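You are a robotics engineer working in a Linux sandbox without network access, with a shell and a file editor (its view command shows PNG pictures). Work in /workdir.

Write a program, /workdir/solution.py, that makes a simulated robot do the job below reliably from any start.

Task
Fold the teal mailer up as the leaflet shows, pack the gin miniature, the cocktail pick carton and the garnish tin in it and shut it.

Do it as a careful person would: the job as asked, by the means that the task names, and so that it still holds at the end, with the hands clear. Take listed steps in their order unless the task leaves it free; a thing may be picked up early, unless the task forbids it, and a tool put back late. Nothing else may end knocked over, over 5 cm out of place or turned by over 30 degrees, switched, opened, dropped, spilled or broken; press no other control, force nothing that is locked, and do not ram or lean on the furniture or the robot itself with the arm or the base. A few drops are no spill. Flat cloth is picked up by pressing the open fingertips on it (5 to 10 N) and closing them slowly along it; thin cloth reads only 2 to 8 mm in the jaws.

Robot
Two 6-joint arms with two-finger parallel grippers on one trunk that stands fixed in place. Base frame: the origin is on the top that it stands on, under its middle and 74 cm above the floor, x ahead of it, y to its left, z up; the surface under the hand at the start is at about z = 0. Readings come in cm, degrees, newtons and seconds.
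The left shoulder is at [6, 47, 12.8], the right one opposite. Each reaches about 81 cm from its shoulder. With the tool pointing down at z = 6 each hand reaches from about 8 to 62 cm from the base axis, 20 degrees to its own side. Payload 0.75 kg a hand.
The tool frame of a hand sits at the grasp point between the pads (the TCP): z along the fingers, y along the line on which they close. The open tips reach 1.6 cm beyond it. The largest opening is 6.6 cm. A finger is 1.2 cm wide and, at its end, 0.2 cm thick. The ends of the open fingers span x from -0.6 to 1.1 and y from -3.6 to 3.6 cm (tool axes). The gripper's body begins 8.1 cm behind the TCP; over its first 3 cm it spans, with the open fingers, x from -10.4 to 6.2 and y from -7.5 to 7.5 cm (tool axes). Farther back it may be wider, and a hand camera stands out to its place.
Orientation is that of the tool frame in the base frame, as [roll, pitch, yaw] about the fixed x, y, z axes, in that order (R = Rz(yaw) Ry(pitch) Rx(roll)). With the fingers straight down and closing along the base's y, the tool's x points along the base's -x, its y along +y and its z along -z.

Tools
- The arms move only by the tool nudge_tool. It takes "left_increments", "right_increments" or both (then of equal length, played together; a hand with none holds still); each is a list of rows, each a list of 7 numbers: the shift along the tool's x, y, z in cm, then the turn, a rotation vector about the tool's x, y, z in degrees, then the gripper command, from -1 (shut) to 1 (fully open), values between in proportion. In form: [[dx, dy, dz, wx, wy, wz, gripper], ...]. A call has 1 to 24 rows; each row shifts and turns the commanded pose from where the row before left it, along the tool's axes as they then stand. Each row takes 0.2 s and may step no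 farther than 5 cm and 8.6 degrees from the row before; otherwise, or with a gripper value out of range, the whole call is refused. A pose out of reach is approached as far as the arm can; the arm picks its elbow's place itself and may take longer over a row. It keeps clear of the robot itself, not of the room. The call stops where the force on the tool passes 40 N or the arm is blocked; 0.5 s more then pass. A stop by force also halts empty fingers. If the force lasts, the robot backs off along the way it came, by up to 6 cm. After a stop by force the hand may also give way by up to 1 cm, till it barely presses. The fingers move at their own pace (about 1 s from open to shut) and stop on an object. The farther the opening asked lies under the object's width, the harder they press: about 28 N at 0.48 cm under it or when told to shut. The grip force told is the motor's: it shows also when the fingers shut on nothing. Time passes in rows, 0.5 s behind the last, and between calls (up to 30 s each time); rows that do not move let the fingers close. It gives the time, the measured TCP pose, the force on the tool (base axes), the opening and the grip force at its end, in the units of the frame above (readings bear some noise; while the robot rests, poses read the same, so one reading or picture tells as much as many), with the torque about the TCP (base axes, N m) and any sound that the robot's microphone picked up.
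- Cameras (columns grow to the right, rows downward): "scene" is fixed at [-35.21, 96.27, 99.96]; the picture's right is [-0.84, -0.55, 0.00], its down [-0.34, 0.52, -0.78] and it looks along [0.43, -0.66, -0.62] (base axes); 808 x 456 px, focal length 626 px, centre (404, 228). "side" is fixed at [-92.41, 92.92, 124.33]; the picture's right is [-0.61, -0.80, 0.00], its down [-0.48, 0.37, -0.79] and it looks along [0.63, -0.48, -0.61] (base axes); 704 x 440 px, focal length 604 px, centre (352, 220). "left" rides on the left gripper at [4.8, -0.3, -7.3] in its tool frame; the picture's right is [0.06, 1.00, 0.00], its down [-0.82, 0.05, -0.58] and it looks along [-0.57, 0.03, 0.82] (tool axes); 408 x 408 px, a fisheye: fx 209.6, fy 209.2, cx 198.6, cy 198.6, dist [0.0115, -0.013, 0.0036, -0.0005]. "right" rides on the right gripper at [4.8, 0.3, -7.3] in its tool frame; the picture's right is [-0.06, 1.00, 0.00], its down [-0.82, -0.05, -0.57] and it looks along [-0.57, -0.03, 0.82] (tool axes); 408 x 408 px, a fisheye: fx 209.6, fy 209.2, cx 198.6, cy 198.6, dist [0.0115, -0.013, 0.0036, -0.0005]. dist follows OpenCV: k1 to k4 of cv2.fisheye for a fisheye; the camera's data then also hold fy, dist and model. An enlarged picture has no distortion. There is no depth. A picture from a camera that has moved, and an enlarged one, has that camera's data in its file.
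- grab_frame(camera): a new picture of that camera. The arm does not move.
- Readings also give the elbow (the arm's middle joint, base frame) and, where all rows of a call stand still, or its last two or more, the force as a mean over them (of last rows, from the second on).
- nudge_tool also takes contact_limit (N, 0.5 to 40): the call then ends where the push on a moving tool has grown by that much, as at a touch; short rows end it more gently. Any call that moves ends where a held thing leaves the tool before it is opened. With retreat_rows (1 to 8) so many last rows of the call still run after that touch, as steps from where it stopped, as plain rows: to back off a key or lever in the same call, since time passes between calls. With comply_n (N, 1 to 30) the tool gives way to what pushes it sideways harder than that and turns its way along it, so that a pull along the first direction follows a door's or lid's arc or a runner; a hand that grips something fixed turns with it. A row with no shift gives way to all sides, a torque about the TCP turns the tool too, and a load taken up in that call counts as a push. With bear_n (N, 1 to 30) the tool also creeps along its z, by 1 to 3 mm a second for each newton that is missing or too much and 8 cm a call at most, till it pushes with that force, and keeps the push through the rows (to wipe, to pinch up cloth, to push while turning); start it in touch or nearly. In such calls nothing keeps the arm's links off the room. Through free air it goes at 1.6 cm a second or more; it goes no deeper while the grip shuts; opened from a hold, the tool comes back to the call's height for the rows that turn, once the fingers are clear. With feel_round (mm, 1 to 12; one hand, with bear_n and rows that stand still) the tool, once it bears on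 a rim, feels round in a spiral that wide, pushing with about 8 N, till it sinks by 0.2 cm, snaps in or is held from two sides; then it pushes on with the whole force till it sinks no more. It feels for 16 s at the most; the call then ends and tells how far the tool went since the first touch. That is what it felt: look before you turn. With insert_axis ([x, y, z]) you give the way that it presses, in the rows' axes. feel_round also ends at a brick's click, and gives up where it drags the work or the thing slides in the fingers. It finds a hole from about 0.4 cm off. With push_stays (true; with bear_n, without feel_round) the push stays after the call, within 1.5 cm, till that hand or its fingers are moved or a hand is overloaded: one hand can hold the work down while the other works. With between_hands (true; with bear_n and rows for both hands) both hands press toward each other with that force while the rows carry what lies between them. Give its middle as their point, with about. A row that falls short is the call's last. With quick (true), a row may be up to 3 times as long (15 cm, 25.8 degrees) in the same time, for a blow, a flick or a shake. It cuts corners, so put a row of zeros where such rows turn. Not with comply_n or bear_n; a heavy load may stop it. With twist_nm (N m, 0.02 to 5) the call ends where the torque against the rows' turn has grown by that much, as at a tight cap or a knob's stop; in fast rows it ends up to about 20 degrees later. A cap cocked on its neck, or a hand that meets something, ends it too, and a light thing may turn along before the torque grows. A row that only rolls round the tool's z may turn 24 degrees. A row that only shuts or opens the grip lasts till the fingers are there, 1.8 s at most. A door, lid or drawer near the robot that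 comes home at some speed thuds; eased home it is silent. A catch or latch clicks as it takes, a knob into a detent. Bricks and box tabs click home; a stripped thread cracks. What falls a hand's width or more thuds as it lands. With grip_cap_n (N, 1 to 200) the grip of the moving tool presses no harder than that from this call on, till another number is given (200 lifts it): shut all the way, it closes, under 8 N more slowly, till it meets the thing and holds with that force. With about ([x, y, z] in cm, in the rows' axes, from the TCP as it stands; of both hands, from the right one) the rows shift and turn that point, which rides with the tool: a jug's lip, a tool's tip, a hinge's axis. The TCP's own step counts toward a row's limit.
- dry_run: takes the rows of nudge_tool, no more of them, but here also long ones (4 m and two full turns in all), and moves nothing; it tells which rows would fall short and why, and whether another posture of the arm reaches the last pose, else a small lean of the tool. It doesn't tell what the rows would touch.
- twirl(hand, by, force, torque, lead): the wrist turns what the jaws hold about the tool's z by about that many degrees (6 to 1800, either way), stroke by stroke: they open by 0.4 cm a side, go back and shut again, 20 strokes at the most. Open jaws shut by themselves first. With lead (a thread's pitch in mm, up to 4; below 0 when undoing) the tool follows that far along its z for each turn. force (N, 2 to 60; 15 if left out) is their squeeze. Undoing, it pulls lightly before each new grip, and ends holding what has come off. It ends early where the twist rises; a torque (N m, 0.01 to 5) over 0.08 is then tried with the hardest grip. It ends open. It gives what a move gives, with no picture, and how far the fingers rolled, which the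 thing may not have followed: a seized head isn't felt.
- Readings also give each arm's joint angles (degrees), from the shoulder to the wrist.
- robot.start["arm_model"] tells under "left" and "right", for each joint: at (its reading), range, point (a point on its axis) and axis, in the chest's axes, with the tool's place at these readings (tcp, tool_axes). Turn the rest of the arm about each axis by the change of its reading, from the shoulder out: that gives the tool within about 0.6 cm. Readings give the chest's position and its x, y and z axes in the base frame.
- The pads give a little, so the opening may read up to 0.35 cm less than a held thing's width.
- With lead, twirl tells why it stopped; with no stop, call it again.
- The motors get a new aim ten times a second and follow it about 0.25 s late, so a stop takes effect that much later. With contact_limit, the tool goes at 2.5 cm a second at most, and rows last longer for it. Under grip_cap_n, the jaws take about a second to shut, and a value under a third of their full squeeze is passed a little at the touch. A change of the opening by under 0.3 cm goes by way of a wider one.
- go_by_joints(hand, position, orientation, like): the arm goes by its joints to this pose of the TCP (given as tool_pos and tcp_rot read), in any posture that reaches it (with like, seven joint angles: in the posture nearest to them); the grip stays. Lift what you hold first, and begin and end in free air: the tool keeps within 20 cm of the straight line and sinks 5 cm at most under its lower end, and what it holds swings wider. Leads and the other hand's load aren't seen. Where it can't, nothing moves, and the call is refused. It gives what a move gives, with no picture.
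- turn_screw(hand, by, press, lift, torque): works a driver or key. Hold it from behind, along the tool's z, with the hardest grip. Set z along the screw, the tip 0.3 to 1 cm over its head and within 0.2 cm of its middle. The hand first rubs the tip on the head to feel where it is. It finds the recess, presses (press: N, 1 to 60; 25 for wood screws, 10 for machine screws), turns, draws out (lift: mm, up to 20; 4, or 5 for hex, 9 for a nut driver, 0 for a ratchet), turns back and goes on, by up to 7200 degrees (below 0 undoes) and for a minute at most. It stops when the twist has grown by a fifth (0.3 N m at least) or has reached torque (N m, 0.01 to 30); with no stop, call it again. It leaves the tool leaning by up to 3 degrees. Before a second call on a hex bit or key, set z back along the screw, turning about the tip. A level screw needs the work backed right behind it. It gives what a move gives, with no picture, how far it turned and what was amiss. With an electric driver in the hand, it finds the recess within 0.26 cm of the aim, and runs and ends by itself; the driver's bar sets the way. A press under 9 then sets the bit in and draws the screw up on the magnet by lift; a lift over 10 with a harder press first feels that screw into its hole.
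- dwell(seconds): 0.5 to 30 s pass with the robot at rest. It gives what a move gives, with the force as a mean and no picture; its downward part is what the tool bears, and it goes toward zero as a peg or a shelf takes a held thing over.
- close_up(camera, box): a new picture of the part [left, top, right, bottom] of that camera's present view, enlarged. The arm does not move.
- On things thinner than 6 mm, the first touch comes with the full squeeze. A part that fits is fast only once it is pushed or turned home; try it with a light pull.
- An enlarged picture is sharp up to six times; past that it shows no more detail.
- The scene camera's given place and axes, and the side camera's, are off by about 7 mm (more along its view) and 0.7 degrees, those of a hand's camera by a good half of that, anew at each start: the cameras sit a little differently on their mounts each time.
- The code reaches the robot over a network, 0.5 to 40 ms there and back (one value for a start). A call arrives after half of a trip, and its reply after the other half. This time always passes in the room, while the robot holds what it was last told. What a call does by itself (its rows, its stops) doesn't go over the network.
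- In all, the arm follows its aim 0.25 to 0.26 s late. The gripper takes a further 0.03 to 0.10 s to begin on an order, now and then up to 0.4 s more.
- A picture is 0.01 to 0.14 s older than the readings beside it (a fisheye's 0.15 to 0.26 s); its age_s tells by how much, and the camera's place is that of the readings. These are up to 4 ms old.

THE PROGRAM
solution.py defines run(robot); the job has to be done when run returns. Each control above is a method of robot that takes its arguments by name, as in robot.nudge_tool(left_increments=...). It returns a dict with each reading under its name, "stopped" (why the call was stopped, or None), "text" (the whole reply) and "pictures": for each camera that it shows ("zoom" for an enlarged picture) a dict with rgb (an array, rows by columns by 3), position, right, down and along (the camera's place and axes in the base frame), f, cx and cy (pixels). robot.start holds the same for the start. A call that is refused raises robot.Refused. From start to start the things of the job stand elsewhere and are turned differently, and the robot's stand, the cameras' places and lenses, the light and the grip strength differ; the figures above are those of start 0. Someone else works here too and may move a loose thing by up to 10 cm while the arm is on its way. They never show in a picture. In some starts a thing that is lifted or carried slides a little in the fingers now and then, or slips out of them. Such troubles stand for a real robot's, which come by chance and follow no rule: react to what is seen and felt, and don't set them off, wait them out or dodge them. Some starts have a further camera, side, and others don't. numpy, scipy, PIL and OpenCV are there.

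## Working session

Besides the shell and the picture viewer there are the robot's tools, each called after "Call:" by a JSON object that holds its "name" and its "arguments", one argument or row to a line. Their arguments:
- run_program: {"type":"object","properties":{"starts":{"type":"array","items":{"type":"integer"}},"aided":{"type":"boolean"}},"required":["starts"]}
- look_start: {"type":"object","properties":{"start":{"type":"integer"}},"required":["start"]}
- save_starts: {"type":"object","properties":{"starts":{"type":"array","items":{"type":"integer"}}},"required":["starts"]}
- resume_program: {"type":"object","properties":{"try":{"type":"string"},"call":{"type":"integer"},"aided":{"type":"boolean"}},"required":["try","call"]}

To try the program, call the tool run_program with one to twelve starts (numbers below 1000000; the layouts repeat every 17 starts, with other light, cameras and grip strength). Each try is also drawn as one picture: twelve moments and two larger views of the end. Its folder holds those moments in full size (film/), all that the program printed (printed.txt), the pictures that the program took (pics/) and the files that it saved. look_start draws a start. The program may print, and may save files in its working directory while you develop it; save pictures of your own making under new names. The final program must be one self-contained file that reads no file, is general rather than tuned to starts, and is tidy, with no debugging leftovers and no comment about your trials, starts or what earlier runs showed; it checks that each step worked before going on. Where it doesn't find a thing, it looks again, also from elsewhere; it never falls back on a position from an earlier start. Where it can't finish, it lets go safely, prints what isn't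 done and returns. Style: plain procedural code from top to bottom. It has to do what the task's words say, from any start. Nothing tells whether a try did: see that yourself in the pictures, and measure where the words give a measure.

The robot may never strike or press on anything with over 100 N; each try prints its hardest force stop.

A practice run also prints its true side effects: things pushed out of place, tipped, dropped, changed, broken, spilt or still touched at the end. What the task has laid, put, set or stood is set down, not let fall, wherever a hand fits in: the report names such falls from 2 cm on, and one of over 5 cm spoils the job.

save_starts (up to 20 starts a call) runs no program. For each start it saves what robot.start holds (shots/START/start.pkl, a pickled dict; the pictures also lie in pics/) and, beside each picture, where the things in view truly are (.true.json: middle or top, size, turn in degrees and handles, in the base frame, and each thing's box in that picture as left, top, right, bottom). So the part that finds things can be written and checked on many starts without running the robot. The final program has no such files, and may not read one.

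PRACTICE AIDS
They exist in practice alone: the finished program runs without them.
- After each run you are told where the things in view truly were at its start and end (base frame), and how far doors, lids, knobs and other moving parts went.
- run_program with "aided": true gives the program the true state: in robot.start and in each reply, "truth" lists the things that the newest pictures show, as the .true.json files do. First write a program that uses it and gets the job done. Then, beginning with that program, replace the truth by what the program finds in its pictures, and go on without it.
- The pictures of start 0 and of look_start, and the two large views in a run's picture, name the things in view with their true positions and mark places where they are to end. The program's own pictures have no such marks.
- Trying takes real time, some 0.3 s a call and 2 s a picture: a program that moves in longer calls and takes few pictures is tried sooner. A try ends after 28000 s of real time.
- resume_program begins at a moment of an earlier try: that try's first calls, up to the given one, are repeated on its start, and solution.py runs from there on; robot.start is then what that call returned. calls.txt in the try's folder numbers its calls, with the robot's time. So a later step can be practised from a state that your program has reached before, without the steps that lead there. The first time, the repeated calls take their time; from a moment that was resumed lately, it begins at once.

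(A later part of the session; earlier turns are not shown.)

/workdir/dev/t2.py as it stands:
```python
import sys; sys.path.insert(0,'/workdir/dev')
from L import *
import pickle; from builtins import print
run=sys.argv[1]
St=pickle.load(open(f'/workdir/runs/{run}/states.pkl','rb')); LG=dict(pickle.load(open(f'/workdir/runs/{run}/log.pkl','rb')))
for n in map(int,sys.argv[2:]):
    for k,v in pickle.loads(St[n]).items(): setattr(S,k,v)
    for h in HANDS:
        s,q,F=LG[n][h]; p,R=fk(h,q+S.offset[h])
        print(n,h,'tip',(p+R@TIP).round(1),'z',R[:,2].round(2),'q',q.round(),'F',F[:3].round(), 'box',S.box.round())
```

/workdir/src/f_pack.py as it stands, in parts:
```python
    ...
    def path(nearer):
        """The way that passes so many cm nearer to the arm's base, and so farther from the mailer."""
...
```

```bash
cd /workdir; cat src/b_cam.py
```

```text
# ---------------------------------------------------------------- cameras

def camera_pose(c):
    u, _, v = np.linalg.svd(np.stack([c["right"], c["down"], c["along"]], 1))
    return np.array(c["position"], float), u @ v


def project(c, at, P):
    """Pixels of points for the camera c standing at the pose at."""
    d = (np.asarray(P, float) - at[0]) @ at[1]
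    x, y, z = d[..., 0], d[..., 1], d[..., 2]
    if "dist" in c:
        r = np.hypot(x, y) + 1e-9
        t, k = np.arctan2(r, z), c["dist"]
        s = t * (1 + k[0] * t ** 2 + k[1] * t ** 4 + k[2] * t ** 6 + k[3] * t ** 8) / r
    else:
        s = 1 / np.maximum(z, 1e-3)
    return np.stack([c["cx"] + c["f"] * x * s, c["cy"] + c.get("fy", c["f"]) * y * s], -1)


def rays(c, at, px):
    px = np.asarray(px, float)
    x, y = (px[..., 0] - c["cx"]) / c["f"], (px[..., 1] - c["cy"]) / c.get("fy", c["f"])
    if "dist" not in c:
        return np.stack([x, y, np.ones_like(x)], -1) @ at[1].T
    r = np.hypot(x, y) + 1e-9
    t, k = r, c["dist"]
    for _ in range(6):
        t = r / (1 + k[0] * t ** 2 + k[1] * t ** 4 + k[2] * t ** 6 + k[3] * t ** 8)
    return np.stack([x / r * np.sin(t), y / r * np.sin(t), np.cos(t)], -1) @ at[1].T


def sample(image, px):
    return ndi.map_coordinates(image, [px[..., 1] - 0.5, px[..., 0] - 0.5], order=1, cval=0)


def hand_camera(h, q, offset=None, mount=None):
    offset = S.offset[h] if offset is None else offset
    mount = S.mount[h] if mount is None else mount
    p, R = fk(h, q + offset)
    return p + R @ mount[0], R @ mount[1]


def snap(camera):
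    """A new picture, with the camera's corrected pose under "at"."""
    c = dict(call("grab_frame", camera=camera)["pictures"][camera])
    if camera in HANDS:
        c["hand"], c["q"] = camera, read_joints(camera)
        c["at"] = hand_camera(camera, c["q"])
    else:
        c["at"] = S.fixed.get(camera, camera_pose(c))
    return c


# ---------------------------------------------------------------- the mailer
# Mailer frame: origin under the middle of the floor panel, u to the right, v toward the lid, z up.
# Panels are given as they lie in the flat blank; s = 1 is the right side, s = -1 the left.

HALF_CARD = 0.08
LID_PARTS = ("lid", "tuck", ("wing", 1), ("wing", -1))


def mirrored(half):
    return half + [(-u, v) for u, v in half[::-1]]


def both(name, angle):
    return {(name, 1): angle, (name, -1): angle}


def make_panels():
    """Name: (parent, a point on the crease, the crease's axis, outline)."""
    panels = {
        "floor": (None, (0, 0), X, mirrored([(8.55, -5.35), (8.55, 5.35)])),
        "front": ("floor", (0, -5.35), -X,
                  mirrored([(0.2, -9.65), (0.75, -9.95), (1.07, -10.7), (8.33, -10.7), (8.33, -5.35)])),
        "back": ("floor", (0, 5.35), X, mirrored([(8.33, 5.35), (8.33, 10.74)])),
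        "lid": ("back", (0, 10.74), X, mirrored([(7.76, 10.74), (7.76, 21.2)])),
        "tuck": ("lid", (0, 21.2), X, mirrored([(7.3, 21.2), (7.3, 23.9), (7.2, 24.6), (6.7, 25.4), (5.9, 25.9),
                                                (5.1, 26.07)]))}
    ear = np.array([(8.33, 5.55), (12.87, 5.55), (13.27, 5.97), (13.27, 9), (10.75, 10.4), (8.33, 10.52)])
    wing = np.array([(7.7, 10.97), (8.3, 11.05), (9, 11.35), (10, 12.1), (11, 13.25), (11.7, 14.3), (12.3, 15.35),
                     (12.3, 19.1), (7.7, 20.7)])
    for s in (1, -1):
        for name, parent, crease, outline in (
                ("front ear", "front", 8.33, ear * [1, -1]), ("back ear", "back", 8.33, ear),
                ("wing", "lid", 7.7, wing),
                ("outer", "floor", 8.58, [(8.58, -5.42), (13.98, -5.42), (13.98, 5.42), (8.58, 5.42)]),
                ("top", ("outer", s), 13.98, [(13.98, -5.15), (14.46, -5.12), (14.46, 5.12), (13.98, 5.15)]),
                ("inner", ("top", s), 14.46, [(14.46, -5.12), (19.67, -4.82), (19.67, 4.82), (14.46, 5.12)])):
            panels[name, s] = (parent, (s * crease, 0), -s * Y, np.array(outline) * [s, 1])
    return panels


def edge_samples(polygon, step=0.4):
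    """Points along a polygon's sides, with the outward normals."""
    polygon = np.asarray(polygon, float)
    turn = np.sign(cv2.contourArea(polygon.astype(np.float32), oriented=True))
    P, N = [], []
    for a, b in zip(polygon, np.roll(polygon, -1, 0)):
        length = np.linalg.norm(b - a)
        n, t = int(np.ceil(length / step)), (b - a) / length
        P += [[*(a + (b - a) * (i + 0.5) / n), HALF_CARD] for i in range(n)]
        N += [[turn * t[1], -turn * t[0], 0]] * n
    return np.array(P), np.array(N)


PANELS = make_panels()
EDGES = {name: edge_samples(panel[3]) for name, panel in PANELS.items()}
SURFACES = {name: np.concatenate([P.mean(0) + (P[::3] - P.mean(0)) * k for k in (1, 0.7, 0.4, 0.1)])
            for name, (P, _) in EDGES.items()}


def frames(angles, box=(0, 0, 0)):
    """For each panel, the rotation and shift that take it from the flat blank to its folded place."""
    out = {None: (Rz(box[2]), A(box[0], box[1], 0))}
    for name, (parent, point, axis, _) in PANELS.items():
        (R, t), turn, point = out[parent], rv(axis * angles.get(name, 0)), A(*point, HALF_CARD)
        out[name] = (R @ turn, t + R @ (point - turn @ point))
    return out


def on_panel(name, u, v, lift=0.0, angles=None):
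    """Box-frame place of a point of a panel, lift above its inner face."""
    R, t = frames(S.angle if angles is None else angles)[name]
    return R @ A(u, v, HALF_CARD + lift) + t


def silhouette(c, at, F):
    mask = np.zeros(c["rgb"].shape[:2], np.uint8)
    for name in PANELS:
        P = EDGES[name][0] @ F[name][0].T + F[name][1]
        ahead = unit_rows(P - at[0]) @ at[1][:, 2] > 0.1
        if ahead.sum() > 2:
            cv2.fillPoly(mask, [np.round(8 * (project(c, at, P[ahead]) - 0.5)).astype(np.int32)], 1, shift=3)
    return cv2.morphologyEx(mask, cv2.MORPH_CLOSE, np.ones((3, 3), np.uint8)).astype(np.float32)


def unit_rows(P):
    return P / (np.linalg.norm(P, axis=-1, keepdims=True) + 1e-9)


def teal_score(c):
    """Above zero on the teal card, below zero on the wood, about zero on what is black or grey."""
    if "teal" not in c:
        rgb = c["rgb"].astype(np.float32)
        c["teal"] = rgb[..., 1] - rgb[..., 0]
    return c["teal"]


def find_edges(c, px, m, reach):
    """Where the card's edge against the wood lies near each pixel px, searched along its outward normal m."""
    s = np.arange(-reach - 2, reach + 2.01, 0.5)
    v = sample(teal_score(c), px[:, None] + s[None, :, None] * m[:, None])
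    fits = (v[:, :-8] > 14) & (v[:, 8:] < -8)
    drop = np.where(fits, (v[:, 3:-5] - v[:, 5:-3]) * (1 - 0.3 * np.abs(s[4:-4]) / reach), -1)
    k, i = drop.argmax(1), np.arange(len(px))
    w = v[i[:, None], k[:, None] + np.arange(9)]
    inside = np.clip((w - w[:, -1:]) / (w[:, :1] - w[:, -1:] + 1e-9), 0, 1)
    return drop[i, k] > 0, px + (s[k] + (inside.sum(1) - 0.5) * 0.5)[:, None] * m


def card_edges(c, at, F, reach):
    """For each panel on the mailer's outline: its edge points, the pixels found for them, and their normals."""
    mask, found = silhouette(c, at, F), {}
    for name, (P, N) in EDGES.items():
        R, t = F[name]
        P = P + Z * HALF_CARD * np.sign((at[0] - R @ P[0] - t) @ R[:, 2])
        W = P @ R.T + t
        px = project(c, at, W)
        along = project(c, at, W + 0.05 * np.cross(N, Z) @ R.T) - px
        m = unit_rows(along[:, ::-1] * [1, -1])
        m *= np.sign((m * (project(c, at, W + 0.05 * N @ R.T) - px)).sum(1))[:, None]
        outer = (sample(mask, px + 3.5 * m) < 0.3) & (sample(mask, px - 3 * m) > 0.7)
        if outer.any():
            good, seen = find_edges(c, px[outer], m[outer], reach)
            if good.any():
                found[name] = P[outer][good], seen[good], m[outer][good]
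    return found


def edge_errors(c, at, F, found):
    if not found:
        return np.zeros(0)
    W = np.concatenate([P @ F[name][0].T + F[name][1] for name, (P, _, _) in found.items()])
    px, m = (np.concatenate([f[i] for f in found.values()]) for i in (1, 2))
    return ((project(c, at, W) - px) * m).sum(1)


def align_camera(c, box, first=24):
    """The camera pose from which the flat blank at box looks as in the picture, and the edges found."""
    at, F = c["at"], frames({}, box)
    for reach in [r for r in (24, 18, 12, 8, 5) if r <= first] + [3, 3, 1.5]:
        found = card_edges(c, at, F, reach)
        if len(edge_errors(c, at, F, found)) < 30:
            return None

        def moved(x):
            return at[0] + x[:3], rv(x[3:]) @ at[1]

        at = moved(least_squares(lambda x: np.r_[edge_errors(c, moved(x), F, found), x[:3] * reach ** 2 / 300],
                                 np.zeros(6), loss="cauchy", f_scale=max(0.5, reach / 6)).x)
    if np.mean(np.abs(edge_errors(c, at, F, card_edges(c, at, F, 4))) < 0.9) < 0.7:
        return None
    return at, found


def fit_mailer(views, box, angle, first=12, shift=1.0, bend=5.0):
    """The place and the bent creases' angles that fit the mailer's outline in the pictures, and how many
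    edge points then agree."""
    bent = [name for name in angle if angle[name] and (not S.tray or name in LID_PARTS)]
    spread = np.r_[shift, shift, 4 * shift, [bend] * len(bent)]

    def unpack(x):
        x = x * spread
        return box + x[:3], {**angle, **{name: angle[name] + d for name, d in zip(bent, x[3:])}}

    def errors(x):
        F = frames(*unpack(x)[::-1])
        return np.concatenate([edge_errors(c, c["at"], F, f) for c, f in zip(views, found)])

    x = np.zeros(len(spread))
    for reach in [r for r in (24, 18, 12, 8, 5) if r <= first] + [3, 3]:
        found = [card_edges(c, c["at"], frames(*unpack(x)[::-1]), reach) for c in views]
        scale = max(0.7, reach / 5)
        for _ in range(4):
            e = errors(x)
            J = np.stack([errors(x + d) - e for d in 1e-3 * np.eye(len(x))], 1) / 1e-3
            w = 0.3 / (scale ** 2 + e ** 2)
            x = x - np.linalg.solve(J.T @ (J * w[:, None]) + np.eye(len(x)), J.T @ (w * e) + x)
    return (*unpack(x), int((np.abs(errors(x)) < 1.2).sum()))


def backdrop(c):
    """1 well inside the teal card, -1 well inside the table or the floor, 0 where a picture does not tell."""
    if "backdrop" not in c:
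        kind, (red, green, blue) = colours(c), np.float32(c["rgb"]).transpose(2, 0, 1)
        card = kind["teal"] | (green > 1.4 * red + 5) & (blue > 1.4 * red + 3) & (np.abs(blue / (green + 1) - 0.95) < 0.25)
        warmth = (red - green) / (red + 1)
        warm = warmth > (0.55 * np.median(warmth[kind["wood"]]) if kind["wood"].any() else 0.13)
        ground = (teal_score(c) < -8) & warm & ~kind[CARTON] & ~kind[TIN]
        card, ground = (cv2.erode(np.uint8(mask), np.ones((3, 3), np.uint8)) for mask in (card, ground))
        c["backdrop"] = np.float32(card) - np.float32(ground)
    return c["backdrop"]


def covered(c, box, angle):
    """The areas (square cm) of card and of ground that the mailer's outline takes in, in one picture."""
    seen = silhouette(c, c["at"], frames(angle, box)) * backdrop(c)
    return A((seen > 0).sum(), (seen < 0).sum()) * (np.linalg.norm(c["at"][0] - A(*box[:2], 3)) / c["f"]) ** 2


def search_mailer(views, within):
    """The place, within so many cm and three times as many degrees of the last one, where the mailer's shape lies best on teal."""
    F = frames(S.angle)
    P = np.concatenate([SURFACES[name] @ F[name][0].T + F[name][1] for name in PANELS])[::5]
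    places = np.stack(np.meshgrid(*[np.linspace(-within, within, 27)] * 2, 0), -1).reshape(-1, 1, 3) + A(*S.box[:2], 0)
    best = (-99, S.box)
    for yaw in S.box[2] + np.linspace(-3 * within, 3 * within, 17):
        W = places + P @ Rz(yaw).T
        score = sum(sample(cv2.blur(backdrop(c), (5, 5)), project(c, c["at"], W)).mean(1) for c in views)
        if score.max() > best[0]:
            best = (score.max(), A(*places[score.argmax(), 0, :2], yaw))
    return best[1]


def locate(*cameras, learn=(), **options):
    """Look at the mailer and bring its place, and the angles of the creases in learn, up to date."""
    views = [snap(camera) for camera in cameras]
    box, angle, agree = fit_mailer(views, S.box, S.angle, **options)
    if agree < 25:
        box, angle = S.box, S.angle
    card, ground = sum(covered(c, box, angle) for c in views)
    if agree < 25 or ground > 0.06 * card:
        more = views + [snap(camera) for camera in S.fixed if camera not in cameras]
        for within in (13, 28):
            rough = search_mailer(more, within)
            found = fit_mailer(views, rough, S.angle, first=18, shift=2)
            if found[2] < 25:
                found = fit_mailer(more, rough, S.angle, first=8, shift=2)
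            before, after = (sum(covered(c, *fit[:2]) for c in more) for fit in ((box, angle), found))
            if (after - before) @ (1, -2) > 0.08 * after[0]:
                print('  search', agree, round(card), round(ground), before.round(), after.round(), found[0], found[2]) #D
                box, angle, before = *found[:2], after
            if before[0] > before[1] + 10:
                break
        else:
            raise GiveUp("the mailer is not to be seen")
    S.box = box
    S.angle.update({name: angle[name] for name in learn if name in angle})
    return views


def look(h, **options):
    """Let the hand come to rest, and locate the mailer with its camera."""
    play({h: [S.aim[h]]})
    return locate(h, **options)[0]


def shape_seen(views, shapes):
    """Which of the shapes (changed crease angles) the pictures show. The first stands unless another fits clearly better."""
    scores = np.zeros(len(shapes))
    for c in views:
        box = fit_mailer([c], S.box, S.angle, first=8)[0]
        scores += [covered(c, box, {**S.angle, **shape}) @ (1, -1) for shape in shapes]
    print('  shapes', np.round(scores - scores[0]).astype(int)[1:]) #D
    scores[0] += 5
    return shapes[scores.argmax()]


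# ---------------------------------------------------------------- self-calibration

TIP_CORNERS = np.array([[0.87, -3.3, 1.6], [-0.16, -3.3, 1.6], [0.87, 3.32, 1.6], [-0.16, 3.32, 1.6]])


def fingertip_corners(views):
    """Pixels of the four corners of the open fingertips, from several pictures of one hand camera."""
    image = np.percentile([c["rgb"].max(2) for c in views], 80, axis=0)
    corners = []
    for s, x0, x1 in ((-1, 70, 190), (1, 205, 325)):
        w = ndi.zoom(image[120:225, x0:x1], 4, order=1, grid_mode=True, mode="nearest")
        dark, bright = np.percentile(w, [8, 70])
        mask = ndi.binary_fill_holes(w < dark + 0.58 * (bright - dark)).astype(np.uint8)
        P = (max(cv2.findContours(mask, cv2.RETR_EXTERNAL, cv2.CHAIN_APPROX_NONE)[0], key=len)[:, 0] + 0.5) / 4
        P = P + [x0, 120]
        a, b = P[np.argmax(P @ [-0.6 * s, -1])], P[np.argmax(P @ [-s, 0.03])]
        from_a, from_b = np.linalg.norm(P - a, axis=1), np.linalg.norm(P - b, axis=1)
        lines = []
        for part in ((from_a > 3) & (from_a < 22) & ((P[:, 0] - a[0]) * s > 2),
                     (P[:, 1] > a[1] + 2.5) & (P[:, 1] < b[1] - 2.5) & (np.abs(P[:, 0] - b[0]) < 6),
                     (P[:, 1] > b[1] + 3) & (from_b < 22) & (np.abs(P[:, 0] - b[0]) < 12)):
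            if part.sum() < 12:
                return None
            middle = P[part].mean(0)
            normal = np.linalg.svd(P[part] - middle)[2][1]
            lines.append((normal, normal @ middle))
        for i in (0, 1):
            corners.append(np.linalg.lstsq(np.array([lines[i][0], lines[i + 1][0]]),
                                           A(lines[i][1], lines[i + 1][1]), rcond=None)[0])
    return np.array(corners)


def calibrate(views):
    """Fit the joints' offsets, the hand cameras' mounts and the blank's place to pictures of the flat blank."""
    tips = {h: fingertip_corners([c for c in views if c["hand"] == h]) for h in HANDS}

    def unpack(x):
        offset = {h: x[12 * i:12 * i + 6] for i, h in enumerate(HANDS)}
        mount = {h: (S.given_mount[h][0] + x[12 * i + 6:12 * i + 9], rv(x[12 * i + 9:12 * i + 12]) @ S.given_mount[h][1])
                 for i, h in enumerate(HANDS)}
        return offset, mount, S.box + x[24:]

    def errors(x):
        offset, mount, box = unpack(x)
        F = frames({}, box)
        out = [edge_errors(c, hand_camera(c["hand"], c["q"], offset[c["hand"]], mount[c["hand"]]), F, c["found"])
               for c in views]
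        for h in HANDS:
            if tips[h] is not None:
                lens = next(c for c in views if c["hand"] == h)
                out.append(4 * (project(lens, mount[h], TIP_CORNERS) - tips[h]).ravel())
        return np.concatenate(out)

    spread = np.r_[np.tile([0.7, 0.7, 0.7, 3, 3, 3, 0.5, 0.5, 0.5, 0.3, 0.3, 0.3], 2), 5, 5, 10]
    x = least_squares(lambda x: np.r_[errors(x), x / spread], np.zeros(27), loss="soft_l1", f_scale=3).x
    x = least_squares(lambda x: np.r_[errors(x), x / spread], x, loss="cauchy", f_scale=1).x
    error = np.median(np.abs(errors(x)))
    S.offset, S.mount, S.box = unpack(x)
    return error
```

```bash
cd /workdir; python3 dev/t2.py 071_start1003 58 59 60 61 62 63 64 65 86 87 88 89 90 91 | cut -c1-140; python3 dev/t2.py 071_start1017 66 67 68 69 70 71 | cut -c1-140;  python3 dev/t2.py 071_start1020 148 149 150 151 152| cut -c1-140
```

```text
58 left tip [13.2 15.8  5.5] z [ 0.01 -0.21 -0.98] q [-78.  -6. 129.   2.  44.  18.] F [ 1. -3. -5.] box [ 13.  -1. -91.]
58 right tip [15.8 -9.1 17.9] z [-0.    0.46 -0.89] q [ 70. -11. 114.  12.  52. 151.] F [ 1.  1. -6.] box [ 13.  -1. -91.]
59 left tip [13.2 15.8  5.5] z [ 0.01 -0.21 -0.98] q [-78.  -6. 129.   2.  44.  18.] F [ 1. -3. -5.] box [ 13.  -2. -91.]
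59 right tip [15.8 -9.1 17.9] z [-0.    0.46 -0.89] q [ 70. -11. 114.  12.  52. 151.] F [ 1.  1. -6.] box [ 13.  -2. -91.]
60 left tip [10.7 14.9  4.4] z [ 0.01 -0.21 -0.98] q [-83.  -4. 130.   3.  41.  12.] F [ 1. -0.  4.] box [ 13.  -2. -91.]
60 right tip [15.8 -9.1 18. ] z [ 0.    0.47 -0.88] q [ 70. -11. 114.  12.  52. 152.] F [-1.  1. -5.] box [ 13.  -2. -91.]
61 left tip [10.7 15.   4.3] z [ 0.01 -0.21 -0.98] q [-83.  -4. 130.   3.  41.  12.] F [ 0. -0.  2.] box [ 13.  -2. -91.]
61 right tip [ 13.4 -18.8   4.4] z [ 0.09  0.19 -0.98] q [ 77. -10. 136.  -3.  42.  11.] F [2. 2. 5.] box [ 13.  -2. -91.]
62 left tip [10.7 15.1  4.3] z [ 0.01 -0.21 -0.98] q [-83.  -4. 130.   3.  41.  11.] F [-0. -1.  2.] box [ 13.  -2. -91.]
62 right tip [ 13.2 -19.    4.2] z [ 0.09  0.19 -0.98] q [ 77. -10. 136.  -4.  42.  11.] F [0. 2. 4.] box [ 13.  -2. -91.]
63 left tip [10.5 15.1  0.8] z [-0.   -0.21 -0.98] q [-83.   1. 133.   2.  33.  13.] F [ 1. -1.  4.] box [ 13.  -2. -91.]
63 right tip [ 13.2 -18.9   0.8] z [ 0.09  0.19 -0.98] q [ 77.  -5. 139.  -4.  34.  13.] F [-0.  1.  5.] box [ 13.  -2. -91.]
64 left tip [10.5 15.1  0.4] z [ 0.   -0.21 -0.98] q [-83.   2. 133.   2.  33.  13.] F [-2.  4. 14.] box [ 13.  -2. -91.]
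64 right tip [ 13.2 -18.9   0.4] z [ 0.09  0.19 -0.98] q [ 77.  -4. 140.  -4.  33.  13.] F [-1. -0. 12.] box [ 13.  -2. -91.]
65 left tip [12.9 15.9  0.4] z [ 0.   -0.22 -0.98] q [-78.   1. 134.   0.  32.  19.] F [1. 1. 1.] box [ 13.  -2. -91.]
65 right tip [ 11.6 -18.2   0.4] z [ 0.09  0.19 -0.98] q [ 81.  -3. 139.  -6.  34.  18.] F [-1.  2.  1.] box [ 13.  -2. -91.]
86 left tip [11.2 16.3  4.5] z [ 0.   -0.2  -0.98] q [-81.  -6. 132.   2.  42.  14.] F [-0. -1.  4.] box [ 13.  -1. -95.]
86 right tip [ 23.9 -30.3  29.5] z [ 0.    0.01 -1.  ] q [ 43. -19.  93.   1. 106. -26.] F [-0.  0. -2.] box [ 13.  -1. -95.]
87 left tip [11.2 16.3  4.4] z [ 0.   -0.2  -0.98] q [-81.  -6. 132.   2.  41.  14.] F [ 0. -2.  3.] box [ 13.  -1. -95.]
87 right tip [ 11.3 -17.9   4.5] z [ 0.1   0.19 -0.98] q [ 83.  -9. 135.  -6.  43.  18.] F [1. 1. 5.] box [ 13.  -1. -95.]
88 left tip [11.1 16.2  0.7] z [ 0.   -0.2  -0.98] q [-82.  -0. 135.   2.  33.  14.] F [ 1. -2.  4.] box [ 13.  -1. -95.]
88 right tip [ 11.2 -18.    0.6] z [ 0.09  0.19 -0.98] q [ 82.  -3. 138.  -6.  34.  19.] F [-0.  2.  4.] box [ 13.  -1. -95.]
89 left tip [11.1 16.3  0.3] z [-0.   -0.21 -0.98] q [-81.   0. 135.   1.  32.  15.] F [-1.  2. 16.] box [ 13.  -1. -95.]
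89 right tip [ 11.2 -18.    0.4] z [ 0.09  0.19 -0.98] q [ 82.  -3. 138.  -6.  34.  19.] F [-1. -3. 13.] box [ 13.  -1. -95.]
90 left tip [14.1 16.7  0.3] z [-0.01 -0.21 -0.98] q [-75.   1. 135.  -2.  33.  24.] F [-9.  9. 17.] box [  13.   -0. -105.]
90 right tip [  9.  -17.    0.4] z [ 0.09  0.19 -0.98] q [ 87.  -2. 137.  -8.  34.  25.] F [  5. -12.  15.] box [  13.   -0. -105.]
91 left tip [16.2 16.9  0.4] z [-0.   -0.21 -0.98] q [-71.   1. 134.  -3.  33.  29.] F [ 3. -0.  2.] box [  13.   -0. -105.]
91 right tip [  7.3 -15.7   0.4] z [ 0.09  0.19 -0.98] q [ 91.   0. 134.  -9.  35.  29.] F [-3.  7.  4.] box [  13.   -0. -105.]
66 left tip [32.6 19.7  4.3] z [-0.   -0.42 -0.91] q [-35.   5. 122. -30.  41.  77.] F [ 0. -0.  3.] box [24.  5. 60.]
66 right tip [ 18.5 -11.1   4.3] z [ 0.    0.42 -0.91] q [ 65.   0. 128.  22.  30. -40.] F [2. 1. 3.] box [24.  5. 60.]
67 left tip [32.5 19.8  0.6] z [-0.   -0.42 -0.91] q [-35.  10. 124. -35.  35.  84.] F [ 1. -1.  4.] box [24.  5. 60.]
67 right tip [ 18.3 -11.2   0.6] z [ 0.    0.42 -0.91] q [ 65.   5. 131.  27.  23. -46.] F [0. 1. 3.] box [24.  5. 60.]
68 left tip [32.6 19.8  0.4] z [ 0.   -0.42 -0.91] q [-35.  10. 124. -35.  34.  84.] F [-4.  3.  8.] box [24.  5. 60.]
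68 right tip [ 18.3 -11.2   0.4] z [-0.    0.42 -0.91] q [ 65.   6. 131.  28.  23. -46.] F [ 1. -2.  7.] box [24.  5. 60.]
69 left tip [31.3 20.4  0.4] z [ 0.01 -0.43 -0.9 ] q [-36.   8. 128. -36.  33.  85.] F [10. -3.  7.] box [25.  4. 70.]
69 right tip [ 21.9 -12.5   0.4] z [-0.01  0.43 -0.91] q [ 57.   7. 130.  34.  25. -59.] F [-9. -5. 10.] box [25.  4. 70.]
70 left tip [29.6 20.5  0.4] z [ 0.   -0.43 -0.9 ] q [-37.   6. 131. -37.  32.  84.] F [10. -2.  7.] box [26.  4. 79.]
70 right tip [ 25.1 -13.3   0.2] z [-0.03  0.42 -0.91] q [ 51.   9. 126.  36.  30. -66.] F [-19.  -5.  13.] box [26.  4. 79.]
71 left tip [28.6 20.4  0.4] z [ 0.   -0.43 -0.9 ] q [-39.   5. 132. -37.  31.  84.] F [-4.  2.  1.] box [26.  4. 79.]
71 right tip [ 26.9 -13.4   0.2] z [-0.04  0.42 -0.91] q [ 48.  11. 124.  36.  32. -69.] F [ 4.  3. -0.] box [26.  4. 79.]
148 left tip [16.2 18.8  0.3] z [ 0.   -0.21 -0.98] q [-69.  -1. 137.  -2.  33.  29.] F [-0. -1.  5.] box [ 23.   3. 122.]
148 right tip [ 31.3 -11.6   0.5] z [-0.    0.43 -0.9 ] q [ 46.  16. 114.  32.  35. -71.] F [-2. -1.  7.] box [ 23.   3. 122.]
149 left tip [18.8 18.7  0.2] z [-0.01 -0.21 -0.98] q [-64.   1. 134.  -6.  34.  37.] F [-8.  6. 11.] box [ 23.   2. 112.]
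149 right tip [ 29.2 -13.8   0.5] z [ 0.    0.43 -0.9 ] q [ 46.  12. 122.  35.  32. -74.] F [8. 7. 7.] box [ 23.   2. 112.]
150 left tip [21.7 18.3  0.2] z [-0.01 -0.21 -0.98] q [-59.   4. 130.  -7.  35.  42.] F [-9.  6. 11.] box [ 23.   1. 103.]
150 right tip [ 26.7 -15.6   0.4] z [ 0.    0.43 -0.9 ] q [ 48.   8. 128.  36.  30. -75.] F [9. 6. 7.] box [ 23.   1. 103.]
151 left tip [24.2 17.6  0. ] z [-0.02 -0.2  -0.98] q [-56.   8. 125.  -7.  38.  45.] F [-15.  13.  18.] box [23.  0. 94.]
151 right tip [ 24.1 -16.7   0.5] z [ 0.    0.43 -0.9 ] q [ 50.   4. 134.  37.  28. -75.] F [8. 6. 6.] box [23.  0. 94.]
152 left tip [25.  17.2  0. ] z [-0.02 -0.2  -0.98] q [-55.   9. 124.  -7.  39.  46.] F [ 3. -2.  4.] box [23.  0. 94.]
152 right tip [ 23.4 -17.1   0.6] z [ 0.01  0.43 -0.9 ] q [ 51.   2. 135.  37.  27. -74.] F [-6. -6.  1.] box [23.  0. 94.]
```

```bash
cd /workdir; cat > /tmp/e.py <<'EOF'
import sys; sys.path.insert(0,'/workdir/dev')
from ed import *
EOF
cat dev/ed.py; cat src/d_things.py src/f_pack.py src/g_lid.py
```

```text
def sub(f,a,b,n=1):
    p='/workdir/src/'+f; s=open(p).read()
    assert s.count(a)>=1,(f,a[:60])
    assert n is None or s.count(a)==n,(f,a[:60],s.count(a))
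    open(p,'w').write(s.replace(a,b))
def between(f,a,b,new):
    p='/workdir/src/'+f; s=open(p).read(); i=s.index(a); j=s.index(b,i+1) if b else len(s)
    open(p,'w').write(s[:i]+new+s[j:])


# ---------------------------------------------------------------- finding the things to pack
# A thing's place is (x, y, heading of its long axis); the bottle's heading is toward its cap.

GIN, CARTON, TIN = "gin miniature", "cocktail pick carton", "garnish tin"
WIDTH = {GIN: 4.6, CARTON: 4.0, TIN: 5.4}
HEIGHT = {GIN: 2.0, CARTON: 1.7, TIN: 1.8}
OUTLINE = {GIN: np.array([(-4.55, 2.1), (-4.55, -2.1), (-4.3, -2.3), (1.3, -2.3), (2.2, -1.7), (2.7, -0.7), (2.7, 0.7),
                          (2.2, 1.7), (1.3, 2.3), (-4.3, 2.3)]),
           CARTON: np.array([(-4.5, 2.0), (-4.5, -2.0), (4.5, -2.0), (4.5, 2.0)]),
           TIN: np.array([(2.7 * cos(a), 2.7 * sin(a)) for a in range(0, 360, 15)])}
HEADINGS = {GIN: range(0, 360, 12), CARTON: range(0, 180, 12), TIN: (0,)}


def thing_points(name, place):
    """Points round a thing's upper edge."""
    return edge_samples(OUTLINE[name], 2)[0] @ Rz(place[2]).T + A(*place[:2], HEIGHT[name])


def colours(c):
    """A picture's pixels sorted by colour; the wood of the table tells the colour of the light."""
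    if "colours" not in c:
        hue, saturation, value = cv2.cvtColor(c["rgb"].astype(np.float32) / 255, cv2.COLOR_RGB2HSV).transpose(2, 0, 1)
        hue = np.where(hue > 300, hue - 360, hue)
        vivid = (saturation > 0.25) & (saturation * value > 0.06)
        wood = vivid & (hue > 18) & (hue < 42) & (value > 0.3)
        h, s, v = (np.median(k[wood]) for k in (hue, saturation, value)) if wood.sum() > 1500 else (30, 0.45, 0.7)
        yellow = (hue > h + 7) | (hue > h - 4) & (saturation > s + 0.27)
        c["colours"] = {GIN: vivid & (hue > 75) & (hue < 160), CARTON: vivid & (hue > -30) & (hue < 14),
                        TIN: vivid & yellow & (hue < 115) & (saturation > 0.3), "vivid": vivid & (hue < 205),
                        "white": (saturation < 0.62 * s) & (value > 0.5 * v) & ((hue > h + 4) | (saturation < 0.12)),
                        "wood": vivid & (np.abs(hue - h) < 9) & (saturation > 0.6 * s) & (value > 0.55 * v),
                        "teal": vivid & (hue > 160) & (hue < 205)}
    return c["colours"]


def likeness(c, name):
    """1 where a picture has the thing's colour, a little less on white (labels, glare), -1 on other colours."""
    kind = colours(c)
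    return np.where(kind[name], 1, np.where(kind["white"], 0.7, -1.0 * kind["vivid"])).astype(np.float32)


def thing_mask(c, at, name, R, t):
    """The pixels that a thing with the pose R, t covers."""
    P = edge_samples(OUTLINE[name], 0.8)[0]
    P = np.r_[P, np.c_[OUTLINE[name], OUTLINE[name][:, 0]]] * [1, 1, 0]
    px = project(c, at, np.r_[P + 0.1 * Z, P + Z * (HEIGHT[name] - 0.1)] @ R.T + t)
    mask = np.zeros(c["rgb"].shape[:2], np.uint8)
    cv2.fillConvexPoly(mask, cv2.convexHull(np.round(8 * (px - 0.5)).astype(np.int32)), 1, shift=3)
    return mask


def fit_thing(c, at, name, placed, steps):
    """The numbers x for which the thing at placed(x) covers its colour best, and how well it then fits (up to 1)."""
    like = likeness(c, name)
    soft = cv2.GaussianBlur(like, (0, 0), 1.5)

    def gain(x):
        return cv2.mean(soft, mask := thing_mask(c, at, name, *placed(x)))[0] * cv2.countNonZero(mask)

    x = np.zeros(len(steps))
    best = gain(x)
    for scale in (1, 0.5, 0.25, 0.12, 0.06):
        for _ in range(8):
            score, y = max(((gain(x + d), x + d) for d in np.r_[np.diag(steps), -np.diag(steps)] * scale if d.any()),
                           key=lambda trial: trial[0])
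            if score <= best:
                break
            best, x = score, y
    mask = thing_mask(c, at, name, *placed(x))
    if cv2.countNonZero(mask) < 100:
        return x, 0.0
    n = 2 * int(np.sqrt(mask.sum()) / 6) + 5
    ring = cv2.dilate(mask, np.ones((n, n), np.uint8)) > cv2.dilate(mask, np.ones((3, 3), np.uint8))
    core, kind = cv2.erode(mask, np.ones((3, 3), np.uint8)) > 0, colours(c)
    share = min(kind[name][core].mean(), kind["white"][core].mean()) if name == GIN else kind[name][core].mean() + 0.1
    return x, (like[core].mean() - max(0, like[ring].mean() + 0.4)) * min(1, 6 * share)


def spot_thing(c, name, centre=(20, 0), within=66, z=0.0):
    """How well (up to 1), and where, a thing that rests at the height z fits a picture best."""
    top, own, white = (from_above(c, np.float32(image), centre, within + 7, z + 0.6 * HEIGHT[name]).astype(np.float32)
                       for image in (likeness(c, name), colours(c)[name], colours(c)["white"]))
    n, trials = int(7 / GRID), []
    own, white = (cv2.blur(image, (11, 11))[n:-n, n:-n] for image in (own, white))
    bonus = 2 * np.minimum(np.minimum(own, white if name == GIN else 1), 0.25)
    for heading in HEADINGS[name]:
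        shape = np.zeros((2 * n + 1, 2 * n + 1), np.uint8)
        corners = (OUTLINE[name] @ Rz(heading)[:2, :2].T / GRID + n)[:, ::-1]
        cv2.fillPoly(shape, [np.round(8 * corners).astype(np.int32)], 1, shift=3)
        ring = cv2.dilate(shape, np.ones((9, 9), np.uint8)) - cv2.dilate(shape, np.ones((3, 3), np.uint8))
        match = cv2.matchTemplate(top, np.float32(shape / shape.sum() - 0.5 * ring / ring.sum()), cv2.TM_CCORR)
        _, score, _, (j, i) = cv2.minMaxLoc(match + bonus)
        trials.append((score, A(centre[0] - within + i * GRID, centre[1] - within + j * GRID, heading)))
    place = max(trials, key=lambda trial: trial[0])[1]
    best = (-9, place)
    for start in [place, place + [0, 0, 180]][:1 + (name == GIN)]:
        x, quality = fit_thing(c, c["at"], name, lambda x: (Rz(start[2] + x[2]), A(*(start + x)[:2], z)),
                               A(0.8, 0.8, 8 * (name != TIN)))
        best = max(best, (quality, start + x), key=lambda trial: trial[0])
    return best


# ---------------------------------------------------------------- handling the things

GRIP_AT = {GIN: -0.7, CARTON: 0.0, TIN: 0.0}
FLOOR = 2 * HALF_CARD


def hand_for(place):
    return "left" if place[1] > 0 else "right"


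def find_things(names):
    """Look for things all over the table, from other places too if they are not seen at once."""
    for where in LOOKOUTS:
        for h in HANDS:
            travel(h, lookout(h, *where))
        views = [snap(camera) for camera in (*HANDS, *S.fixed_cameras)]
        for name in list(names):
            quality, place = max((spot_thing(c, name) for c in views), key=lambda m: m[0])
            print('found', name[:3], round(quality, 2), place, truth().get(name, {}).get('centre')) #D
            if quality > 0.55:
                S.place[name], names = place, [n for n in names if n != name]
        if not names:
            return views
    raise GiveUp("the %s was not found" % names[0])


def over_thing(name, place, turn, z, gap):
    """The waypoint for upright fingers on both sides of a thing whose underside is at the height z."""
    R = Rz(place[2] + turn) @ DOWN
    return A(*place[:2], z + 0.4) + Rz(place[2]) @ X * GRIP_AT[name] - R @ TIP, R, gap, NO_FORCE


def look_at(name, h):
    """Bring a thing's place up to date from above it. Returns how far that has changed, or None if it is not there."""
    old = S.place[name]
    quality, new = spot_thing(snap(h), name, old, 14)
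    print(' ', name[:3], round(quality, 2), new, truth().get(name, {}).get('centre')) #D
    if quality < 0.45:
        return None
    turn = {GIN: wrap(new[2] - old[2]), CARTON: wrap(2 * (new[2] - old[2])) / 2, TIN: 0}[name]
    S.place[name] = A(*new[:2], old[2] + turn)
    return np.linalg.norm((new - old)[:2]) + abs(turn) / 12


def lower(h, w):
    """Go down gently to w. Returns how far above it the hand has come to rest."""
    go(h, w, step=0.5, contact_limit=16)
    return (pose(h)[0] - w[0])[2]


def holds(name, h):
    return abs(S.r[h + "_finger_gap"] - WIDTH[name] + 0.15) < 0.5


def packed_at(place):
    return S.tray and (np.abs(in_box(A(*place[:2], 0))[:2]) < (7.5, 4.5)).all()


def free_places(name, clear, turns=(0, 30, -30, 60, -60)):
    """Places on a thing's side of the table at which clear(its outline) leaves a margin, the nearest first."""
    old = S.place[name]
    h = hand_for(old)
    others = np.concatenate([S.leaflet] + [thing_points(n, place) for n, place in S.place.items() if n != name])
    spots = [A(x, y * SIDE[h], old[2] + d) for x in np.arange(2, min(S.edge, 40) - 5.5, 2)
             for y in np.arange(max(56, abs(old[1]) + 2), 21, -2) for d in (turns[:1] if name == TIN else turns)]
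    return [p for p in sorted(spots, key=lambda p: np.linalg.norm((p - old) * [1, 1, 0.07]))
            if np.linalg.norm((p - shoulder(h))[:2]) > 19.3 and cdist([[*p[:2], 2]], others).min() > 5.5
            and cdist(thing_points(name, p), others).min() > 2.2 and clear(thing_points(name, p)) > 1.3]


def draw_out(name, h):
    """Press on a thing that lies too near the arm's base to be gripped from above, and slide it out."""
    card = np.r_[swept()[:, :2], [S.box[:2]]]
    goals = free_places(name, lambda P: cdist(P[:, :2], card).min() - 1.5, (0,))
    if not goals:
        raise GiveUp("there is no room to draw the %s out" % name)
    R = astride(unit((shoulder(h) - A(*S.place[name][:2], 0)) * [1, 1, 0]), 66) @ Rz(180)

    def at(place, z, force=NO_FORCE):
        return A(*place[:2], HEIGHT[name] + 0.25 + z) - R @ TIP, R, 0, force

    travel(h, (*at(S.place[name], 7)[:2], OPEN, NO_FORCE))
    play({h: [S.aim[h]]})
    if look_at(name, h) is not None:
        start, goal = S.place[name], goals[0]
        go(h, at(start, 3), at(start, 0.5), rows=4)
        settle(h, tries=1)
        go(h, at(start, -0.1, -8 * Z), rows=3)
        for k in (0.33, 0.67, 1):
            go(h, at(start + (goal - start) * k, -0.1, 3 * unit((goal - start) * [1, 1, 0]) - 8 * Z), step=0.8)
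        let_go(h)
        S.place[name] = A(*goal[:2], start[2])
        show('drawn out',[h]) #D


def pick(name):
    """Take a thing and lift it a little. Returns the hand and its turn against the thing's heading."""
    for _ in range(8):
        h = hand_for(S.place[name])
        if np.linalg.norm((S.place[name] - shoulder(h))[:2]) < 18:
            draw_out(name, h)
        gap = WIDTH[name] + 1.2 if packed_at(S.place[name]) else OPEN

        def over(z, turn):
            return over_thing(name, S.place[name], turn, z, gap)

        turns = sorted(range(0, 360, 30 if name == TIN else 180), key=lambda t: abs(wrap(S.place[name][2] + t + 45 * SIDE[h])))
        turn = choose(h, lambda t: [over(0, t), over(8, t)], turns)[0]
        travel(h, over(8, turn))
        play({h: [S.aim[h]]})
        change = look_at(name, h)
        if change is None:
            find_things([name])
        elif change < 4 and np.linalg.norm((S.place[name] - shoulder(h))[:2]) > 17.5:
            go(h, over(2.8, turn))
            settle(h)
            change = look_at(name, h)
            if change is not None and change < 1:
                go(h, over(2.3, turn))
                if lower(h, over(0, turn)) < 0.7:
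                    grip(h, 0)
                    if holds(name, h) and not go(h, shifted(S.aim[h], Z * 1.3), holding=True) and holds(name, h):
                        return h, turn
                    grip(h, gap)
                show('missed',[h]) #D
            go(h, shifted(S.aim[h], Z * 6))
    raise GiveUp("the %s could not be picked up" % name)


def carry_thing(name, h, w):
    """Carry the held thing to w, close above the table unless something lies on the way. Returns whether it is still held."""
    direct = [fk(h, q) for q in joint_line(h, *(ik(h, *end[:2], read_joints(h)) for end in (S.aim[h], w)), 2)]
    others = [thing_points(n, place)[:, :2] for n, place in S.place.items() if n != name and not packed_at(place)]

    def path(nearer):
        """The way that passes so many cm nearer to the arm's base, and so farther from the mailer."""
        steps = [S.aim[h]]
        for k, (p, R) in zip(np.linspace(0, 1, len(direct)), direct):
            out = (p - shoulder(h)) * [1, 1, 0]
            steps.append((p - unit(out) * np.clip(np.linalg.norm(out) - 20, 0, nearer * min(1, 4 * k, 4 - 4 * k)), R, 0, NO_FORCE))
        z = 3.3 if others and cdist([p[:2] for p, *_ in steps], np.concatenate(others)).min() < 6.5 else 1.3
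        return [shifted(step, Z * (z + 0.4 + TIP[2] - step[0][2])) for step in steps]

    nearer = max((0, 3, 6, 9, 12), key=lambda nearer: min(20, ease(h, path(nearer)[1:])))
    print('  carry', nearer, round(ease(h, path(nearer)[1:]))) #D
    return not go(h, *path(nearer), w, step=4, turn=8, holding=True) and holds(name, h)


def drop_off(h, name):
    grip(h, WIDTH[name] + 0.6)
    go(h, shifted(S.aim[h], Z * 8), step=2)
    grip(h, OPEN)


def let_everything_go():
    """Set down what a hand still carries, open the fingers and draw them back."""
    S.holder = None
    for h in HANDS:
        try:
            if S.aim[h][2] < 0.1 and S.r[h + "_finger_gap"] > 3:
                lower(h, shifted(S.aim[h], Z * (0.3 + TIP[2] - S.aim[h][0][2])))
                release(h, min(OPEN, S.r[h + "_finger_gap"] + 0.8), 8)
            elif S.aim[h][0][2] < 25:
                release(h, max(3.0, S.aim[h][2]), 6)
        except GiveUp:
            pass


def back_off():
    """Let go with both hands, take them out of the way, and look where the mailer is."""
    let_everything_go()
    park(*HANDS)
    locate(*HANDS, first=18, shift=2)


def set_aside(name, clear):
    """Move a thing to the nearest free place at which clear(its outline) is above zero."""
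    for _ in range(5):
        try:
            h, turn = pick(name)
            spot = choose(h, lambda p: [over_thing(name, p, turn, z, OPEN) for z in (0, 8)], free_places(name, clear)[:40])[0]
            if carry_thing(name, h, over_thing(name, spot, turn, 1.3, 0)):
                lower(h, over_thing(name, spot, turn, -0.1, 0))
                S.place[name] = spot
            drop_off(h, name)
            if look_at(name, h) is None:
                find_things([name])
        except GiveUp:
            why() #D
            back_off()
            find_things([name])
        if clear(thing_points(name, S.place[name])) > 0:
            return
    raise GiveUp("the %s could not be moved out of the way" % name)


def slip_in_hand(c, name, h, place, z):
    """How far the held thing lies from where the grip should have it (base frame), from the hand's picture."""
    (p, R), (q, Q) = pose(h), S.aim[h][:2]
    turn = R @ Q.T
    origin, axes = p + turn @ (A(*place[:2], z) - q), turn @ Rz(place[2])
    x, quality = fit_thing(c, c["at"], name, lambda x: (axes @ rv(Y * x[2]), origin + R[:, 0] * x[0] + Z * x[1]), A(0.5, 0.3, 4))
    print('  slip', x, round(quality, 2)) #D
    return Q[:, 0] * x[0] * (quality > 0.3)


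def put_in(name, h, turn, u, z):
    """Set the held thing down in the tray, u from its middle, on what is z high. Returns whether that worked."""
    s = SIDE[h]

    def spot(u):
        return A(*at_box(u, 0.25, 0)[:2], S.box[2] - 90 - turn)

    def over(u, z, slip=0.0):
        return shifted(over_thing(name, spot(u), turn, z, 0), -slip)

    if not carry_thing(name, h, over(21 * s, 2.0)):
        return False
    expected = S.box
    locate(other(h))
    if np.abs((S.box - expected) / (2.5, 2.5, 8)).max() > 1 or go(h, over(15 * s, 6.8), over(u, 6.8), holding=True):
        return False
    for _ in range(3):
        settle(h)
        meant = spot(u)
        c = locate(h)[0]
        if not holds(name, h):
            return False
        slip = slip_in_hand(c, name, h, meant, 6.8)
        go(h, over(u, 5.8, slip))
        settle(h)
        if lower(h, over(u, z - 0.1, slip)) < 1.1:
            break
        show('blocked', [h]) #D
        go(h, over(u, 6.8), step=1.5)
    else:
        raise GiveUp("the %s does not go into the tray" % name)
    drop_off(h, name)
    quality, S.place[name] = spot_thing(locate(h)[0], name, spot(u), 6, z)
    print('packed', name[:3], round(quality, 2), in_box(A(*S.place[name][:2], 0)), truth().get(name, {}).get('foot_top_z')) #D
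    return quality > 0.3 and np.linalg.norm((S.place[name] - spot(u))[:2]) < 1.3


def pack(name, u, z):
    for _ in range(5):
        try:
            fetch_back("left" if S.box[1] > 0 else "right")
            h, turn = pick(name)
            if put_in(name, h, turn, u, z):
                return park(h)
        except GiveUp:
            why() #D
        back_off()
        find_things([name])
    raise GiveUp("the %s could not be packed" % name)


# ---------------------------------------------------------------- shutting the lid

def on_lid(h, u, n, gap, finger=0, v=17.0, lean=28, panel="lid"):
    """The waypoint for fingers that come from the side astride the lid, u from its middle and n off its inner face.
    Finger 1 is the one on the inner side."""
    s = SIDE[h]
    R, t = frames(S.angle)[panel]
    return tip_at(R @ A(s * u, v, HALF_CARD + n) + t, R @ tool(A(-s * cos(lean), -sin(lean), 0), s * Z), gap, finger * s)


def lead(h, where, **angles):
    """Bring the named creases to new angles, the hand following where()."""
    path, start = [], dict(S.angle)
    for k in np.linspace(0, 1, 16)[1:]:
        S.angle.update({name: start.get(name, 0) + k * (a - start.get(name, 0)) for name, a in angles.items()})
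        path.append(where())
    play({h: path})


def before_wing(h):
    return on_lid(h, 15.5, -2.6 if S.angle["wing", SIDE[h]] < 30 else 2.3, OPEN, 1)


def fold_wing(h):
    """Sweep the wing round with one finger and pinch it toward the lid, so that it springs back to square."""
    def at(a, gap=OPEN, r=3.3):
        return on_lid(h, 7.7 + r * cos(a) + 0.3 * sin(a), r * sin(a) - 0.3 * cos(a), gap, 1)

    start = -30 if S.angle["wing", SIDE[h]] < 30 else 60
    play({h: route(S.aim[h], [before_wing(h), at(start - 15)]) + [at(a) for a in range(start, 131, 10)]})
    play({h: [at(132, 5), at(135, 3.6), at(140, 2.8), at(150, 2.1)] + [on_lid(h, 4.7, 0.5, 1.3)] * 3})
    show('pinched') #D
    call("dwell", seconds=4)
    play({h: [at(a, gap) for a, gap in ((150, 2.3), (138, 3.2), (125, 4), (110, 4.5), (95, 4.5), (80, 4.5))]
          + [on_lid(h, u, 3.3, 4.5, 1) for u in (11, 14)]})
    S.angle["wing", SIDE[h]] = 93


def lid_grip(h):
    """Waypoints before and on the lid: over the flat wing, or past the folded wing onto the corner."""
    if S.angle["wing", SIDE[h]] < 30:
        return on_lid(h, 15, 0, 5), on_lid(h, 6, 0, 5)
    return on_lid(h, 12, 0, 2.4, v=24.6), on_lid(h, 5, 0, 2.4, v=20.4)


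def take_lid(h):
    go(h, *lid_grip(h), step=2)
    grip(h, 0)
    if not pinches_card(h):
        raise GiveUp("the lid was missed")


def leave_lid(h):
    grip(h, lid_grip(h)[0][2])
    go(h, lid_grip(h)[0])


def fold_wings(first):
    """Each hand in turn holds the lid while the other folds a wing."""
    todo = [h for h in (first, other(first)) if S.angle["wing", SIDE[h]] < 80]
    g = other(todo[0])
    fetch_back(g)
    travel(g, lid_grip(g)[0], 1)
    take_lid(g)
    lead(g, lambda: shifted(lid_grip(g)[1], 0, 0), lid=-5)
    travel(todo[0], before_wing(todo[0]), 1)
    for h in todo:
        fold_wing(h)
        show('wing',[h]) #D
        if h != todo[-1]:
            take_lid(h)
            leave_lid(g)
            g = h
    go(h, shifted(S.aim[h], A(0, 6 * SIDE[h], 6)))
    leave_lid(g)


def bend_tuck(a):
    """Roll the tuck flap over so far that it springs back to a little short of square and will press on the front wall."""
    def on_tuck(gap=0.0, out=0.0):
        return on_lid(a, 1.9 + out * cos(55), 0, gap, v=23.9 + out * sin(55), lean=55, panel="tuck")

    hold_wall(other(a))
    travel(a, on_tuck(5, 5.5))
    look(a, learn=LID_PARTS[:2])
    go(a, on_tuck(5, 5.5), on_tuck(5))
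    settle(a, tries=1)
    grip(a, 0)
    if not pinches_card(a):
        raise GiveUp("the tuck flap was missed")
    lead(a, on_tuck, lid=-31, tuck=117)
    show('rolled',[a]) #D
    call("dwell", seconds=5)
    lead(a, on_tuck, lid=22, tuck=70)
    show('forward',[a]) #D
    lead(a, on_tuck, lid=2)
    grip(a, 3)
    go(a, on_tuck(3, 5.5))
    release_wall()


def astride_tuck(h, lid, tuck, r=3.0, off=0.0, off_lid=0.0):
    """The waypoint for one fingertip outside the tuck flap, r from its crease, and the other outside the lid."""
    s, angles = SIDE[h], {**S.angle, "lid": lid, "tuck": tuck}
    front = on_panel("tuck", 0, 21.2 + r, -0.25 - off, angles)
    rear = on_panel("lid", 0, 18.2, -0.35 - off_lid, angles)
    y = unit(rear - front)
    R = tool(-s * X * cos(56) - np.cross(X, y) * sin(56), -s * y)
    return tip_at(rear, R, min(OPEN, np.linalg.norm(rear - front)), -s)


def close_lid(b):
    """Hand b stands behind the back wall while the other leads the tuck flap down inside the front wall."""
    a, s = other(b), SIDE[b]

    def behind(posture, back=0.0):
        R = lean(toward(s, posture[0]), *posture[1:])
        return tip_at(A(0, 6.1, 3.7) - back * unit(R[:, 2] - 0.5 * Y), R, 0)

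    for h in HANDS:
        if S.angle["wing", SIDE[h]] < 85:
            hold_wall(other(h))
            inspect(h, learn=LID_PARTS[:2])
            travel(h, before_wing(h), 1)
            fold_wing(h)
            show('wing',[h]) #D
            go(h, shifted(S.aim[h], A(0, 6 * SIDE[h], 6)))
            park(h)
    fetch_back(b)
    park(b)
    lid, tuck = S.angle["lid"], S.angle["tuck"]
    travel(a, shifted(astride_tuck(a, lid + 15, tuck, 3, 1.5), Rz(S.box[2]) @ A(0, 4, 3)))
    look(a, learn=LID_PARTS[:2])
    lid, tuck = S.angle["lid"], S.angle["tuck"]
    go(a, shifted(astride_tuck(a, lid + 15, tuck, 3, 1.5), Rz(S.box[2]) @ A(0, 3, 1.3)),
       *[astride_tuck(a, k, tuck, 3, 0.7) for k in (25, 40)], step=1)
    S.angle["lid"], S.box = 37, A(*at_box(0, -0.6, 0)[:2], S.box[2])
    look(a, learn=LID_PARTS[:2])
    show('leaning',[a]) #D
    posture, flip = choose(b, lambda o: [behind(o, 5), behind(o)],
                           [(az, e, sx) for az in (-30, -40) for e in (35, 42) for sx in (s, -s)])
    travel(b, behind(posture, 5), flip)
    go(b, behind(posture), step=0.7)
    look(a, learn=LID_PARTS[:2])
    show('stop',[b]) #D
    for k in ((42, tuck, 3.5), (44, 85, 3.5), (46, 100, 3.5), (50, 114, 3.4)):
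        go(a, astride_tuck(a, *k), step=1)
        show(str(np.round(k[:2]))) #D
    play({a: [S.aim[a]]})
    c = snap(a)
    free, jammed = (fit_mailer([c], A(*at_box(0, v, 0)[:2], S.box[2]), {**S.angle, **shape}, first=18, shift=1.5)
                    for v, shape in ((0, {"lid": 50, "tuck": 110}), (-2.2, {"lid": 30, "tuck": 125})))
    print('  half', free[2], jammed[2]) #D
    if jammed[2] > max(30, 1.5 * free[2]):
        go(a, astride_tuck(a, 42, tuck, 3.5, 0.5), astride_tuck(a, 30, tuck, 3, 1.5), step=1)
        S.box = jammed[0]
        S.angle.update({**both("wing", 80), "lid": 15})
        raise GiveUp("a wing of the lid catches on the side wall")
    for k in ((58, 113, 3.3), (64, 112, 3.2), (71, 109, 2.8), (77, 104, 2.0), (82, 99, 1.4), (87, 60, 2.5, 1), (94.5, 45, 2.5, 1)):
        go(a, astride_tuck(a, *k), step=1)
        show(str(np.round(k[:2]))) #D
    bear_down(a, 8)
    show('pressed',[a]) #D
    call("dwell", seconds=3)
    go(b, behind(posture, 5))
    let_go(a)
    S.angle.update(lid=95, tuck=85)
    park(a)
```

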